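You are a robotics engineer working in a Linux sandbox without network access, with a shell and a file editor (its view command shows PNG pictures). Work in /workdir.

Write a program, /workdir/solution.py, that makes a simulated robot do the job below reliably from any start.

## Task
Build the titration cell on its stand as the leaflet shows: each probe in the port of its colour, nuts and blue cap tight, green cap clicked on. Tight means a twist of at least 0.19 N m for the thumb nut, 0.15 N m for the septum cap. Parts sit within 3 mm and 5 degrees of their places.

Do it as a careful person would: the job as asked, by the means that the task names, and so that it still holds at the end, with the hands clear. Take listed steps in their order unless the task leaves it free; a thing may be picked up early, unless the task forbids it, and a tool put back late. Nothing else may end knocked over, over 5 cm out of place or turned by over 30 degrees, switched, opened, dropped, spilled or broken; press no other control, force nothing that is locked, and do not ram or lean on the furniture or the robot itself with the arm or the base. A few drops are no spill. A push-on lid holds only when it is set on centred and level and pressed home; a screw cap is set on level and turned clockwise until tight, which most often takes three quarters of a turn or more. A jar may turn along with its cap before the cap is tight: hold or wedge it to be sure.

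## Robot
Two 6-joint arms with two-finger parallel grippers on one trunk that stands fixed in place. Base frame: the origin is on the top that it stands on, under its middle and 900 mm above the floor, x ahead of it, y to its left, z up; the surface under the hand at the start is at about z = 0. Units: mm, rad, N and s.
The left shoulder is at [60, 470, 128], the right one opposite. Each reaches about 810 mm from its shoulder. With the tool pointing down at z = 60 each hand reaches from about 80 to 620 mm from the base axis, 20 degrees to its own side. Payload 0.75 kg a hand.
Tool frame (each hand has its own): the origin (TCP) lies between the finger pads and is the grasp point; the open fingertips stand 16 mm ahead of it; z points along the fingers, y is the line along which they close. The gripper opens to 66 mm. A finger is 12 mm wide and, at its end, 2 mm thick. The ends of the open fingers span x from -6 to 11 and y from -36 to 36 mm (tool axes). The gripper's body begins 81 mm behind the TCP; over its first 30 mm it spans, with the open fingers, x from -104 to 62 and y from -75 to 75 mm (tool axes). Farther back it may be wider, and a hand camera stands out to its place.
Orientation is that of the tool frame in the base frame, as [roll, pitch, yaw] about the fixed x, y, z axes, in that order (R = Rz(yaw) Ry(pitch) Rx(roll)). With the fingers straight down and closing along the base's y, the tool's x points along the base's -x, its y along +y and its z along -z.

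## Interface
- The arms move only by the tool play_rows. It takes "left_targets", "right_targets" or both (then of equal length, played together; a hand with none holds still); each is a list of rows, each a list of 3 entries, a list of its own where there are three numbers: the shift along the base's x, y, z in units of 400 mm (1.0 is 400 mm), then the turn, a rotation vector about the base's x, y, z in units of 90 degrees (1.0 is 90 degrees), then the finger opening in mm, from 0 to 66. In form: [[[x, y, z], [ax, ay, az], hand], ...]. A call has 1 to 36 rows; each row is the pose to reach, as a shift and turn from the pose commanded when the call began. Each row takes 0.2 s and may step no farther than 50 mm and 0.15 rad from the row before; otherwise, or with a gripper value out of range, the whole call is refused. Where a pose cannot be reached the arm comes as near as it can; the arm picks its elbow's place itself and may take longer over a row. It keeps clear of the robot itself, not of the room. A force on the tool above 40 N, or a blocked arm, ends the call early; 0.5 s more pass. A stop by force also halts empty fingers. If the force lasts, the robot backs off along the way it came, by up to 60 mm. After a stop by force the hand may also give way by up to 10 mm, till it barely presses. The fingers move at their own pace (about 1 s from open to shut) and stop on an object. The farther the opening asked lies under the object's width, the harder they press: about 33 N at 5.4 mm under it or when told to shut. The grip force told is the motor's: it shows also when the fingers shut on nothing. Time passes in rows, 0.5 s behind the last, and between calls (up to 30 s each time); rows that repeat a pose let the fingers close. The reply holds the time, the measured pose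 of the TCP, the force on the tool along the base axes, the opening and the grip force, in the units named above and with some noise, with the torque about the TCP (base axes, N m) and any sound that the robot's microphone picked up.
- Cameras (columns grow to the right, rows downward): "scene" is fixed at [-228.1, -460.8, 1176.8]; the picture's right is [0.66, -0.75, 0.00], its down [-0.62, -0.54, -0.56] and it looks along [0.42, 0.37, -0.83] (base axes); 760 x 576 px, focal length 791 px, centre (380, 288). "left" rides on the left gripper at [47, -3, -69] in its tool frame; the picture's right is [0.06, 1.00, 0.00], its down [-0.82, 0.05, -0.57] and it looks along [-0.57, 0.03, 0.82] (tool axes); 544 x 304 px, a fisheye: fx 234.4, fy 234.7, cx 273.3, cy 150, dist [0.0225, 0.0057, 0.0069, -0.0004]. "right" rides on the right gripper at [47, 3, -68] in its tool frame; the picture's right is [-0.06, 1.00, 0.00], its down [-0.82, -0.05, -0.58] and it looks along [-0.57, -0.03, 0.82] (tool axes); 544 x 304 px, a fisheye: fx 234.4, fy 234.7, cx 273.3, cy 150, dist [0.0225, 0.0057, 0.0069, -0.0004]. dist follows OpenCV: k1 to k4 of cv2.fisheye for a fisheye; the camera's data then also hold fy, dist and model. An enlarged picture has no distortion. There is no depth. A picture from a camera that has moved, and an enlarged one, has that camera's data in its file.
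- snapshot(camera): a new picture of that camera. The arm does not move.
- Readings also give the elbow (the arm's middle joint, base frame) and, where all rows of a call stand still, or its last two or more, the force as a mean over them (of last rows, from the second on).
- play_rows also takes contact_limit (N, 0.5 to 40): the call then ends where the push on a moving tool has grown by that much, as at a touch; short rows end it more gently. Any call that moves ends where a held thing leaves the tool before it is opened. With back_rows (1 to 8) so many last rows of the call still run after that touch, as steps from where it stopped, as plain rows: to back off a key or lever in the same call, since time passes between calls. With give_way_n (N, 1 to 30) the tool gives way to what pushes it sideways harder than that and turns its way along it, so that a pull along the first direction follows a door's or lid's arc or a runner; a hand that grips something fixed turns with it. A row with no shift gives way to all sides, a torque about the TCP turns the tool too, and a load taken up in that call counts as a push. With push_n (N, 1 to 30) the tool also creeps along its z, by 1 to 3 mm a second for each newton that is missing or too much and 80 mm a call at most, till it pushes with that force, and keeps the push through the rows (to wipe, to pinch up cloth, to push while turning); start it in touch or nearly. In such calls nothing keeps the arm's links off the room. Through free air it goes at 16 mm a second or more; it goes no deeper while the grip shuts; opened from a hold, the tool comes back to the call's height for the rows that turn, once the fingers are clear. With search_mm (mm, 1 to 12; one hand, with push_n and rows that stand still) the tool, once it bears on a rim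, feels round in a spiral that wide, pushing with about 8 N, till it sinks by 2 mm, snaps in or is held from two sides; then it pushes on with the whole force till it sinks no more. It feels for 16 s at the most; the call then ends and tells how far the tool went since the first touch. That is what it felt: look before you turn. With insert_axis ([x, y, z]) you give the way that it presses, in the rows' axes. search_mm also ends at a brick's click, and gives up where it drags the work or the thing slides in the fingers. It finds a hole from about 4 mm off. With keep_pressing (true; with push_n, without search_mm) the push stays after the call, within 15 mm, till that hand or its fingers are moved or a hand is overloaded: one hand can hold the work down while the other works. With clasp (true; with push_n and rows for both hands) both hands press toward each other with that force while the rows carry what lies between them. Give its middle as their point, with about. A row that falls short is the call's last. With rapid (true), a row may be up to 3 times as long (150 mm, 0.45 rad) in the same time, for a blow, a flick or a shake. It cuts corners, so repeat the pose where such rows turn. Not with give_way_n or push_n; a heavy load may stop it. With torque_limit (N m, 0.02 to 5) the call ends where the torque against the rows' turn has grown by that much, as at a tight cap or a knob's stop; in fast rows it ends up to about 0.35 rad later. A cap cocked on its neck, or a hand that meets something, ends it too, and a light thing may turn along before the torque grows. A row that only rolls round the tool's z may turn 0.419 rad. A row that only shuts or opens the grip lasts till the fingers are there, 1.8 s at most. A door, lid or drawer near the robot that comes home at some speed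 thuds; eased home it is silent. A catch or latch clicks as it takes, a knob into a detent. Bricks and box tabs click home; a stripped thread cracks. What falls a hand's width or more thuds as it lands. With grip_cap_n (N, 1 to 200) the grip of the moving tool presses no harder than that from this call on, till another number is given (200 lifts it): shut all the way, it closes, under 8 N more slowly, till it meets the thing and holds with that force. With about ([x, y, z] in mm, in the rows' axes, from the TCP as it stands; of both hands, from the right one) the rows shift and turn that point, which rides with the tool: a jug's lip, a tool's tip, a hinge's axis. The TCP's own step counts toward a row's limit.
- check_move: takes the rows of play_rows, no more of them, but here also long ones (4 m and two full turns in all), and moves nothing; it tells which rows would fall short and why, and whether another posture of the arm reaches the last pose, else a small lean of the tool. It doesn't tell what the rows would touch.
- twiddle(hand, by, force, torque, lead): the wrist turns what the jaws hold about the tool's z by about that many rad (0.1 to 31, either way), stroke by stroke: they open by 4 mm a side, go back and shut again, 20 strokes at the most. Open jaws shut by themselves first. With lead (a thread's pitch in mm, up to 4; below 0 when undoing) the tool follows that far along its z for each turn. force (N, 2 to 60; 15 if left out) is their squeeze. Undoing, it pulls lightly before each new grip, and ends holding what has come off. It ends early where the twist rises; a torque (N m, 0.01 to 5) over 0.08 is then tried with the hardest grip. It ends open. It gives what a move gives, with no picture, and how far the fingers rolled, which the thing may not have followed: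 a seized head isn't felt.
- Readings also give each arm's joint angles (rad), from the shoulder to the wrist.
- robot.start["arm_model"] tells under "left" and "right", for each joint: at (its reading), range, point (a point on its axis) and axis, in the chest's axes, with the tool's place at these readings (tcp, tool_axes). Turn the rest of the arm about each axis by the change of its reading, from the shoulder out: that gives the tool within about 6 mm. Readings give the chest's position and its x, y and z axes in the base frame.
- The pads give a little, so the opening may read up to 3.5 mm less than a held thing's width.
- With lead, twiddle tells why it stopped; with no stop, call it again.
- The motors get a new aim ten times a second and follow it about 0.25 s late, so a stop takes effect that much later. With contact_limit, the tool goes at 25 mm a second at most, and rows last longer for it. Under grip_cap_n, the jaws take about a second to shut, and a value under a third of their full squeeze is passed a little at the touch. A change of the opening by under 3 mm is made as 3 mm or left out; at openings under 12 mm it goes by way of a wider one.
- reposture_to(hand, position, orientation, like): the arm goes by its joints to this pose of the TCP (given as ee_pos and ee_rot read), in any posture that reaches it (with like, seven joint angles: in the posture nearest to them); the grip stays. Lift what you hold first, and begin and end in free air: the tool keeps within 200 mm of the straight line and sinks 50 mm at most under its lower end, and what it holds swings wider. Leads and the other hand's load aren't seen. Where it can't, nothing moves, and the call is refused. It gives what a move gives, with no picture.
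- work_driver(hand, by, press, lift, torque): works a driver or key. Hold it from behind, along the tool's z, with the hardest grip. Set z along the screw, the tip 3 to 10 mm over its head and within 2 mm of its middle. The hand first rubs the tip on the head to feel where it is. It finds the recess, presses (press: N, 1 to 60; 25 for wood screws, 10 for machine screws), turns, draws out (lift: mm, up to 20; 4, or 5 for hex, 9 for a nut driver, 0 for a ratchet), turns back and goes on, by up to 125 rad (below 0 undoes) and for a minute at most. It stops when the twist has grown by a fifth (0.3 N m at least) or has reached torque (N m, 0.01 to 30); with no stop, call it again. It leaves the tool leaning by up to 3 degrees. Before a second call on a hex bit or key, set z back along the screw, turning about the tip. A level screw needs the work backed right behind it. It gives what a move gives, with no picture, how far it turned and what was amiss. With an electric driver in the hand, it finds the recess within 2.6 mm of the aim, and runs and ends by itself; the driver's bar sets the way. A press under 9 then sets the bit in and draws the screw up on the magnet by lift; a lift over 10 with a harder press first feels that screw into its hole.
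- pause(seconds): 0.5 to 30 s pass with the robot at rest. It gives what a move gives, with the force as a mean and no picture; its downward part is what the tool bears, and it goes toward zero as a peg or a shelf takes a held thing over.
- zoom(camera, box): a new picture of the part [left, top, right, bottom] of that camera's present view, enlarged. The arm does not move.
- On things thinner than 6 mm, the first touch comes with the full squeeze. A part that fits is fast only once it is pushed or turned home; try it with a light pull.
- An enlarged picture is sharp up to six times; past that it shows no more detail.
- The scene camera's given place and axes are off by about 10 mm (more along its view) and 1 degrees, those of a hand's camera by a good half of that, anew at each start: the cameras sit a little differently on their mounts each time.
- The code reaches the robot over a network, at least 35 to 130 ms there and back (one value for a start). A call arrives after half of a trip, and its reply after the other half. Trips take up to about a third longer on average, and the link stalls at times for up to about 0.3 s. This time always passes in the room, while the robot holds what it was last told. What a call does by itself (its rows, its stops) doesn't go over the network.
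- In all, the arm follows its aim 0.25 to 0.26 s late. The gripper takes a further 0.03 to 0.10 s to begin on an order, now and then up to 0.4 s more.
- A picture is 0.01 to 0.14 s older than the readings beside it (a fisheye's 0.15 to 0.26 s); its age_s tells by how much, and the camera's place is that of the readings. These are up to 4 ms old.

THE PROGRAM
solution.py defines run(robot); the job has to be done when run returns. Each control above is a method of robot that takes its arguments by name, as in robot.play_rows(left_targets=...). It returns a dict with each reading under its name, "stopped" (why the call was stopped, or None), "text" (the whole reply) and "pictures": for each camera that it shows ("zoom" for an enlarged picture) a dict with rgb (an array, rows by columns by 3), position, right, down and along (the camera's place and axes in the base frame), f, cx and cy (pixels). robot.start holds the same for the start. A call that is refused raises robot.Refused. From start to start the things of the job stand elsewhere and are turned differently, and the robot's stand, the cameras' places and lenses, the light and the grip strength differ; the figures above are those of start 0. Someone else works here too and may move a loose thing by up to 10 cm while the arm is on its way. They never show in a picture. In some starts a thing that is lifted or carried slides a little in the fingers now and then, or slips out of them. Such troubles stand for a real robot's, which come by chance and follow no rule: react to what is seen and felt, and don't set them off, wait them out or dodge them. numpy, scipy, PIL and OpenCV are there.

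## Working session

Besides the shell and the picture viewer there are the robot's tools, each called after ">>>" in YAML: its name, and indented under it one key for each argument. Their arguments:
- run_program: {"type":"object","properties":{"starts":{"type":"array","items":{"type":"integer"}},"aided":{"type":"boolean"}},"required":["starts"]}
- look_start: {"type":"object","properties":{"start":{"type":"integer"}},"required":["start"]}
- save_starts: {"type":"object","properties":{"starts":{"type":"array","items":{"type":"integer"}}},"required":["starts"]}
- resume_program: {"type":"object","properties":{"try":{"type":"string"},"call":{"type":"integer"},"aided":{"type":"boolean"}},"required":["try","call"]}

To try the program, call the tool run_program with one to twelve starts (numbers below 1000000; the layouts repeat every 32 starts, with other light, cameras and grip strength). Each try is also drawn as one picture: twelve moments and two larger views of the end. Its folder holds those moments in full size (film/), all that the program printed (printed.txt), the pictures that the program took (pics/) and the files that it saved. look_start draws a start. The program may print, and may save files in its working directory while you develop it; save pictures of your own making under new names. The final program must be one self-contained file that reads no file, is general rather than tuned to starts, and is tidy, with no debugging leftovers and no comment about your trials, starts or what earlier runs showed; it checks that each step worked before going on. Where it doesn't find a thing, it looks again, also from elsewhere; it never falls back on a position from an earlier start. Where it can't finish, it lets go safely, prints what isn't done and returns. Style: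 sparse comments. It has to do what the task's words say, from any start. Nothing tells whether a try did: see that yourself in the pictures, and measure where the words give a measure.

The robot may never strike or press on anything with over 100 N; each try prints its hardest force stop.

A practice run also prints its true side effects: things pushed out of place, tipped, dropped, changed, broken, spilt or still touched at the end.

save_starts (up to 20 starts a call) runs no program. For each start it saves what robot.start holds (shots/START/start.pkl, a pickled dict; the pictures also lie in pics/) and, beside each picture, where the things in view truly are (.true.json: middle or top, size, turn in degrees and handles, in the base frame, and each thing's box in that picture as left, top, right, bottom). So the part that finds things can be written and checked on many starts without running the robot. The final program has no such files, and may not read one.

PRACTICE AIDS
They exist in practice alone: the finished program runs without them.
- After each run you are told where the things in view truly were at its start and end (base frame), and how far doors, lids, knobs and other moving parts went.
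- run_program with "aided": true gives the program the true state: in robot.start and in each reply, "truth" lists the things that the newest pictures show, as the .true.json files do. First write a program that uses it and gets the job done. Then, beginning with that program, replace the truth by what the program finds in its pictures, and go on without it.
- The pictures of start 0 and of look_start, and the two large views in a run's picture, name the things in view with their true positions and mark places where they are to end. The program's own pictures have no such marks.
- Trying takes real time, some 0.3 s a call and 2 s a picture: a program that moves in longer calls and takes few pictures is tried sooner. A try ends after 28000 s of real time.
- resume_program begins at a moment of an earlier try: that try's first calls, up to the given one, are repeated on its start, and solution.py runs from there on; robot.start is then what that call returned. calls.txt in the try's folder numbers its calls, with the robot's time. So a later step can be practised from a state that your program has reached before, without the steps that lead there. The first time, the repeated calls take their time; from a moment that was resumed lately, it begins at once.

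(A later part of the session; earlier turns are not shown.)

View /workdir/runs/056_start335/film.png

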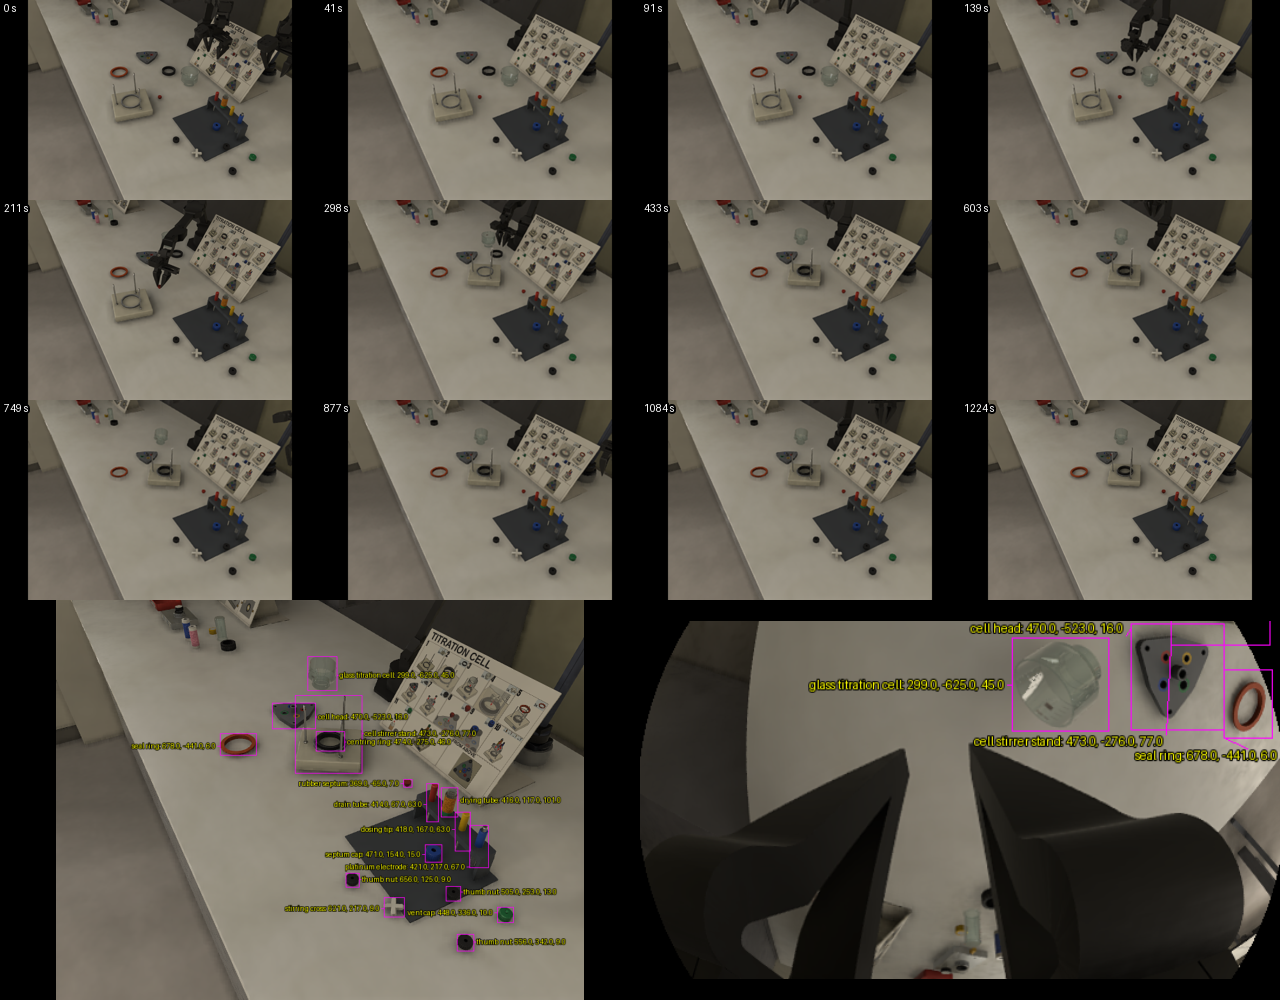

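>>> run_program:
  starts: [352,353,354]

```text
start 352: the program ran to its end; ended at 1567 s after 884 calls; force stops 0; side effects: none; picture: runs/057_start352/film.png
truly, at the start (base frame, mm): cell stirrer stand middle [424.0, 162.0, 77.0], turned 167.0 degrees; centring ring middle [254.0, 153.0, 8.0], turned -71.0 degrees; glass titration cell middle [170.0, 322.0, 41.0], turned -117.0 degrees; stirring cross middle [361.0, -236.0, 8.0], turned -178.0 degrees; seal ring middle [299.0, 481.0, 6.0], turned 94.0 degrees; cell head middle [473.0, 504.0, 16.0], turned 111.0 degrees; rubber septum middle [185.0, -289.0, 7.0], turned -110.0 degrees; drying tube middle [412.0, -74.0, 101.0], turned -93.0 degrees; platinum electrode middle [407.0, -174.0, 67.0], turned -93.0 degrees; dosing tip middle [409.0, -124.0, 63.0], turned -93.0 degrees; drain tube middle [414.0, -24.0, 63.0], turned -93.0 degrees; thumb nut middle [262.0, -265.0, 9.0], turned 75.0 degrees; thumb nut middle [605.0, -212.0, 9.0], turned 133.0 degrees; thumb nut middle [355.0, -156.0, 13.0], turned 99.0 degrees; septum cap middle [290.0, 41.0, 13.0], turned -113.0 degrees; vent cap middle [71.0, -138.0, 10.0], turned 128.0 degrees
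truly, at the end (base frame, mm): cell stirrer stand middle [420.0, 161.0, 77.0], turned 164.0 degrees; centring ring middle [419.0, 160.0, 46.0], turned -56.0 degrees; glass titration cell middle [419.0, 160.0, 79.0], turned -111.0 degrees; stirring cross middle [417.0, 161.0, 48.0], turned -16.0 degrees; seal ring middle [418.0, 161.0, 119.0], turned 50.0 degrees; cell head middle [416.0, 149.0, 141.0], turned 164.0 degrees; drying tube middle [435.0, 135.0, 166.0], turned -75.0 degrees; platinum electrode middle [393.0, 146.0, 132.0], turned -75.0 degrees; dosing tip middle [446.0, 176.0, 128.0], turned -158.0 degrees; drain tube middle [405.0, 187.0, 128.0], turned -74.0 degrees; thumb nut middle [374.0, 208.0, 147.0], turned 47.0 degrees; thumb nut middle [484.0, 177.0, 148.0], turned -97.0 degrees; thumb nut middle [402.0, 97.0, 148.0], turned 158.0 degrees; septum cap middle [420.0, 161.0, 156.0], turned -101.0 degrees; vent cap middle [435.0, 135.0, 207.0], turned 97.0 degrees
The cell is built.

start 353: the program ran to its end; ended at 1325 s after 758 calls; force stops 0; side effects: none; picture: runs/057_start353/film.png
truly, at the start (base frame, mm): cell stirrer stand middle [271.0, 177.0, 77.0], turned -88.0 degrees; centring ring middle [402.0, 342.0, 8.0], turned -102.0 degrees; glass titration cell middle [119.0, 302.0, 41.0], turned 87.0 degrees; stirring cross middle [525.0, -226.0, 6.0], turned 74.0 degrees; seal ring middle [214.0, 567.0, 6.0], turned 103.0 degrees; cell head middle [388.0, 509.0, 16.0], turned 91.0 degrees; rubber septum middle [528.0, 129.0, 7.0], turned 14.0 degrees; drying tube middle [410.0, -65.0, 101.0], turned -89.0 degrees; platinum electrode middle [412.0, -165.0, 67.0], turned -89.0 degrees; dosing tip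 middle [411.0, -115.0, 63.0], turned -89.0 degrees; drain tube middle [410.0, -15.0, 63.0], turned -89.0 degrees; thumb nut middle [425.0, 230.0, 9.0], turned 57.0 degrees; thumb nut middle [82.0, -9.0, 9.0], turned 109.0 degrees; thumb nut middle [423.0, -302.0, 9.0], turned -2.0 degrees; septum cap middle [212.0, -143.0, 13.0], turned 132.0 degrees; vent cap middle [266.0, -134.0, 14.0], turned 8.0 degrees
truly, at the end (base frame, mm): cell stirrer stand middle [271.0, 177.0, 77.0], turned -89.0 degrees; centring ring middle [271.0, 176.0, 46.0], turned -147.0 degrees; glass titration cell middle [271.0, 175.0, 79.0], turned 101.0 degrees; stirring cross middle [270.0, 176.0, 48.0], turned 61.0 degrees; seal ring middle [271.0, 176.0, 119.0], turned 32.0 degrees; cell head middle [283.0, 178.0, 141.0], turned -89.0 degrees; rubber septum middle [271.0, 177.0, 157.0], turned -40.0 degrees; drying tube middle [291.0, 199.0, 166.0], turned -74.0 degrees; platinum electrode middle [292.0, 156.0, 132.0], turned 63.0 degrees; dosing tip middle [249.0, 198.0, 128.0], turned -90.0 degrees; drain tube middle [249.0, 156.0, 128.0], turned -42.0 degrees; thumb nut middle [337.0, 178.0, 148.0], turned 85.0 degrees; thumb nut middle [236.0, 234.0, 148.0], turned -100.0 degrees; thumb nut middle [239.0, 119.0, 147.0], turned -87.0 degrees; septum cap middle [271.0, 177.0, 156.0], turned -178.0 degrees; vent cap middle [291.0, 199.0, 207.0], turned 38.0 degrees
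The cell is built.

start 354: the program ran to its end; ended at 1362 s after 764 calls; force stops 0; side effects: none; picture: runs/057_start354/film.png
truly, at the start (base frame, mm): cell stirrer stand middle [263.0, 71.0, 77.0], turned -101.0 degrees; centring ring middle [406.0, 256.0, 8.0], turned -82.0 degrees; glass titration cell middle [117.0, 260.0, 41.0], turned -178.0 degrees; stirring cross middle [480.0, -227.0, 6.0], turned -135.0 degrees; seal ring middle [252.0, 351.0, 6.0], turned -123.0 degrees; cell head middle [437.0, 438.0, 16.0], turned 10.0 degrees; rubber septum middle [191.0, -193.0, 7.0], turned 87.0 degrees; drying tube middle [420.0, -170.0, 101.0], turned -90.0 degrees; platinum electrode middle [420.0, -270.0, 67.0], turned -90.0 degrees; dosing tip middle [420.0, -220.0, 63.0], turned -90.0 degrees; drain tube middle [420.0, -120.0, 63.0], turned -90.0 degrees; thumb nut middle [492.0, -7.0, 9.0], turned -108.0 degrees; thumb nut middle [263.0, -347.0, 9.0], turned 21.0 degrees; thumb nut middle [173.0, -67.0, 9.0], turned 134.0 degrees; septum cap middle [494.0, 59.0, 11.0], turned 76.0 degrees; vent cap middle [316.0, -79.0, 14.0], turned 53.0 degrees
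truly, at the end (base frame, mm): cell stirrer stand middle [263.0, 73.0, 77.0], turned -100.0 degrees; centring ring middle [264.0, 72.0, 46.0], turned -124.0 degrees; glass titration cell middle [264.0, 71.0, 79.0], turned 174.0 degrees; stirring cross middle [263.0, 71.0, 48.0], turned 140.0 degrees; seal ring middle [264.0, 72.0, 119.0], turned -178.0 degrees; cell head middle [275.0, 71.0, 141.0], turned -100.0 degrees; rubber septum middle [263.0, 72.0, 157.0], turned -60.0 degrees; drying tube middle [288.0, 90.0, 166.0], turned -70.0 degrees; platinum electrode middle [280.0, 48.0, 132.0], turned -38.0 degrees; dosing tip middle [245.0, 97.0, 128.0], turned -21.0 degrees; drain tube middle [239.0, 56.0, 128.0], turned -69.0 degrees; thumb nut middle [328.0, 61.0, 148.0], turned -67.0 degrees; thumb nut middle [221.0, 22.0, 147.0], turned -94.0 degrees; thumb nut middle [240.0, 134.0, 148.0], turned 109.0 degrees; septum cap middle [263.0, 73.0, 156.0], turned 51.0 degrees; vent cap middle [288.0, 90.0, 207.0], turned 26.0 degrees
The cell is built.
```

View /workdir/tmp/m.png

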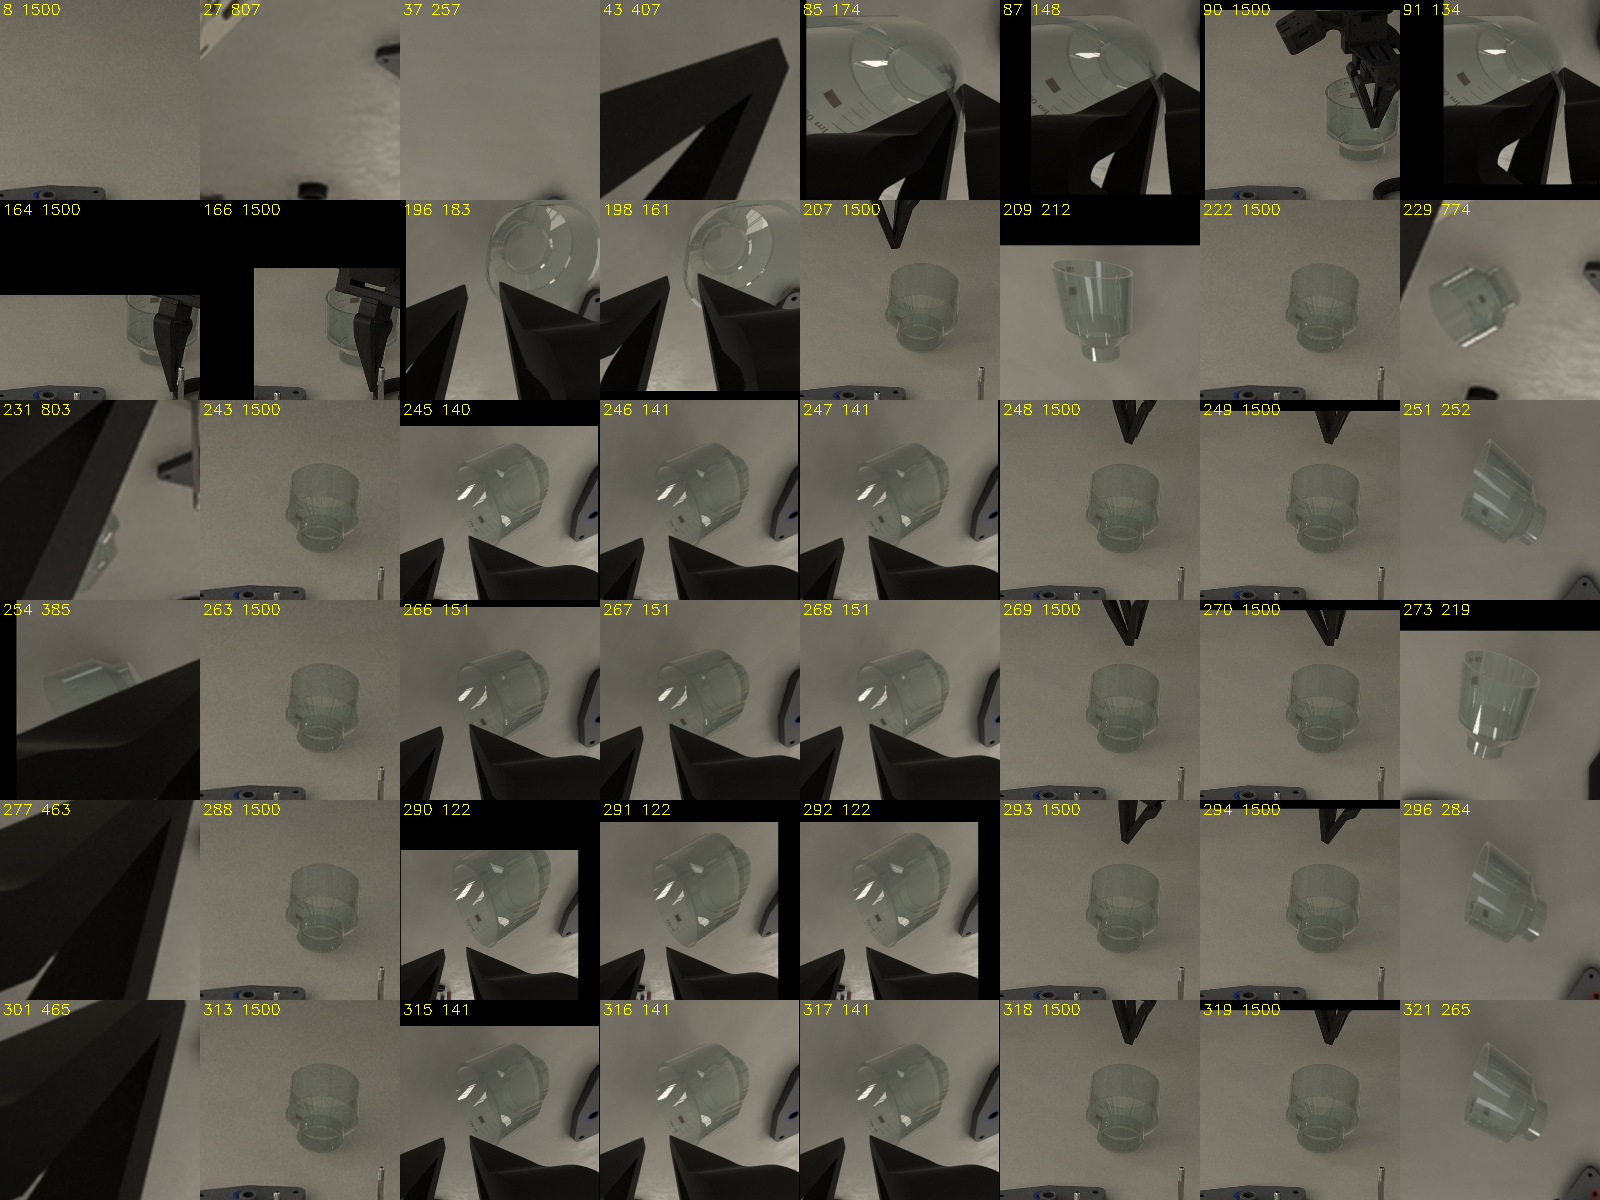

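```bash
cd /workdir; cmp solution.py tmp/solution_055.py && echo same; grep -n "#" solution.py | grep -v -- "-----" | cut -c1-150; grep -nE "open\(|pickle|truth|print\(" solution.py
```

```text
same
334:# The shapes of small parts by the tilts (degrees) at which they lie when they have toppled.
337:# What a hand's camera sees of the cross on the table and in the glass, and of the glass: its rim or mirroring floor.
342:# The foot of a probe does not show against its port, which has the same colour.
345:# From how many sides a body looks alike, and the finer marks that tell these apart.
506:        # A seventh unknown takes up that edges show a little outside or inside their places.
527:# The joints' range for the left arm. The robot's body limits the waist; a straight wrist is singular.
638:# The fingers' rail, the wrist, the motor with the box behind it, and the fisheye on its stalk.
682:        # Large corrections leave errors of second order behind.
834:# How dark the leaflet is printed, in squares of 17 mm.
844:# Round stand-ins by which the large things are found before their turn is known.
850:# The rack's flat mat hides nothing.
852:# How much of its outline a thing has to show to be found.
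1440:# The fingers reach the bottom of the glass only nearly shut, and with the hand turned to pass between the rods.
1442:# The fingers open farther than the tube can lean.
1448:# The stand, pulled by a rod, turns like a trailer whose hitch has a length between these.
1977:# Views of the table from a hand: radius, bearing, height, tilt and roll.
2132:# How a part may have swivelled between the fingertips.
2270:            # The cap can cling to one finger and lift its tube out; a short stroke down strips it off.
2588:        print("Stopped:", trouble)
2590:    print("Not done: " + ", ".join(left) if left else "The cell is built.")
```

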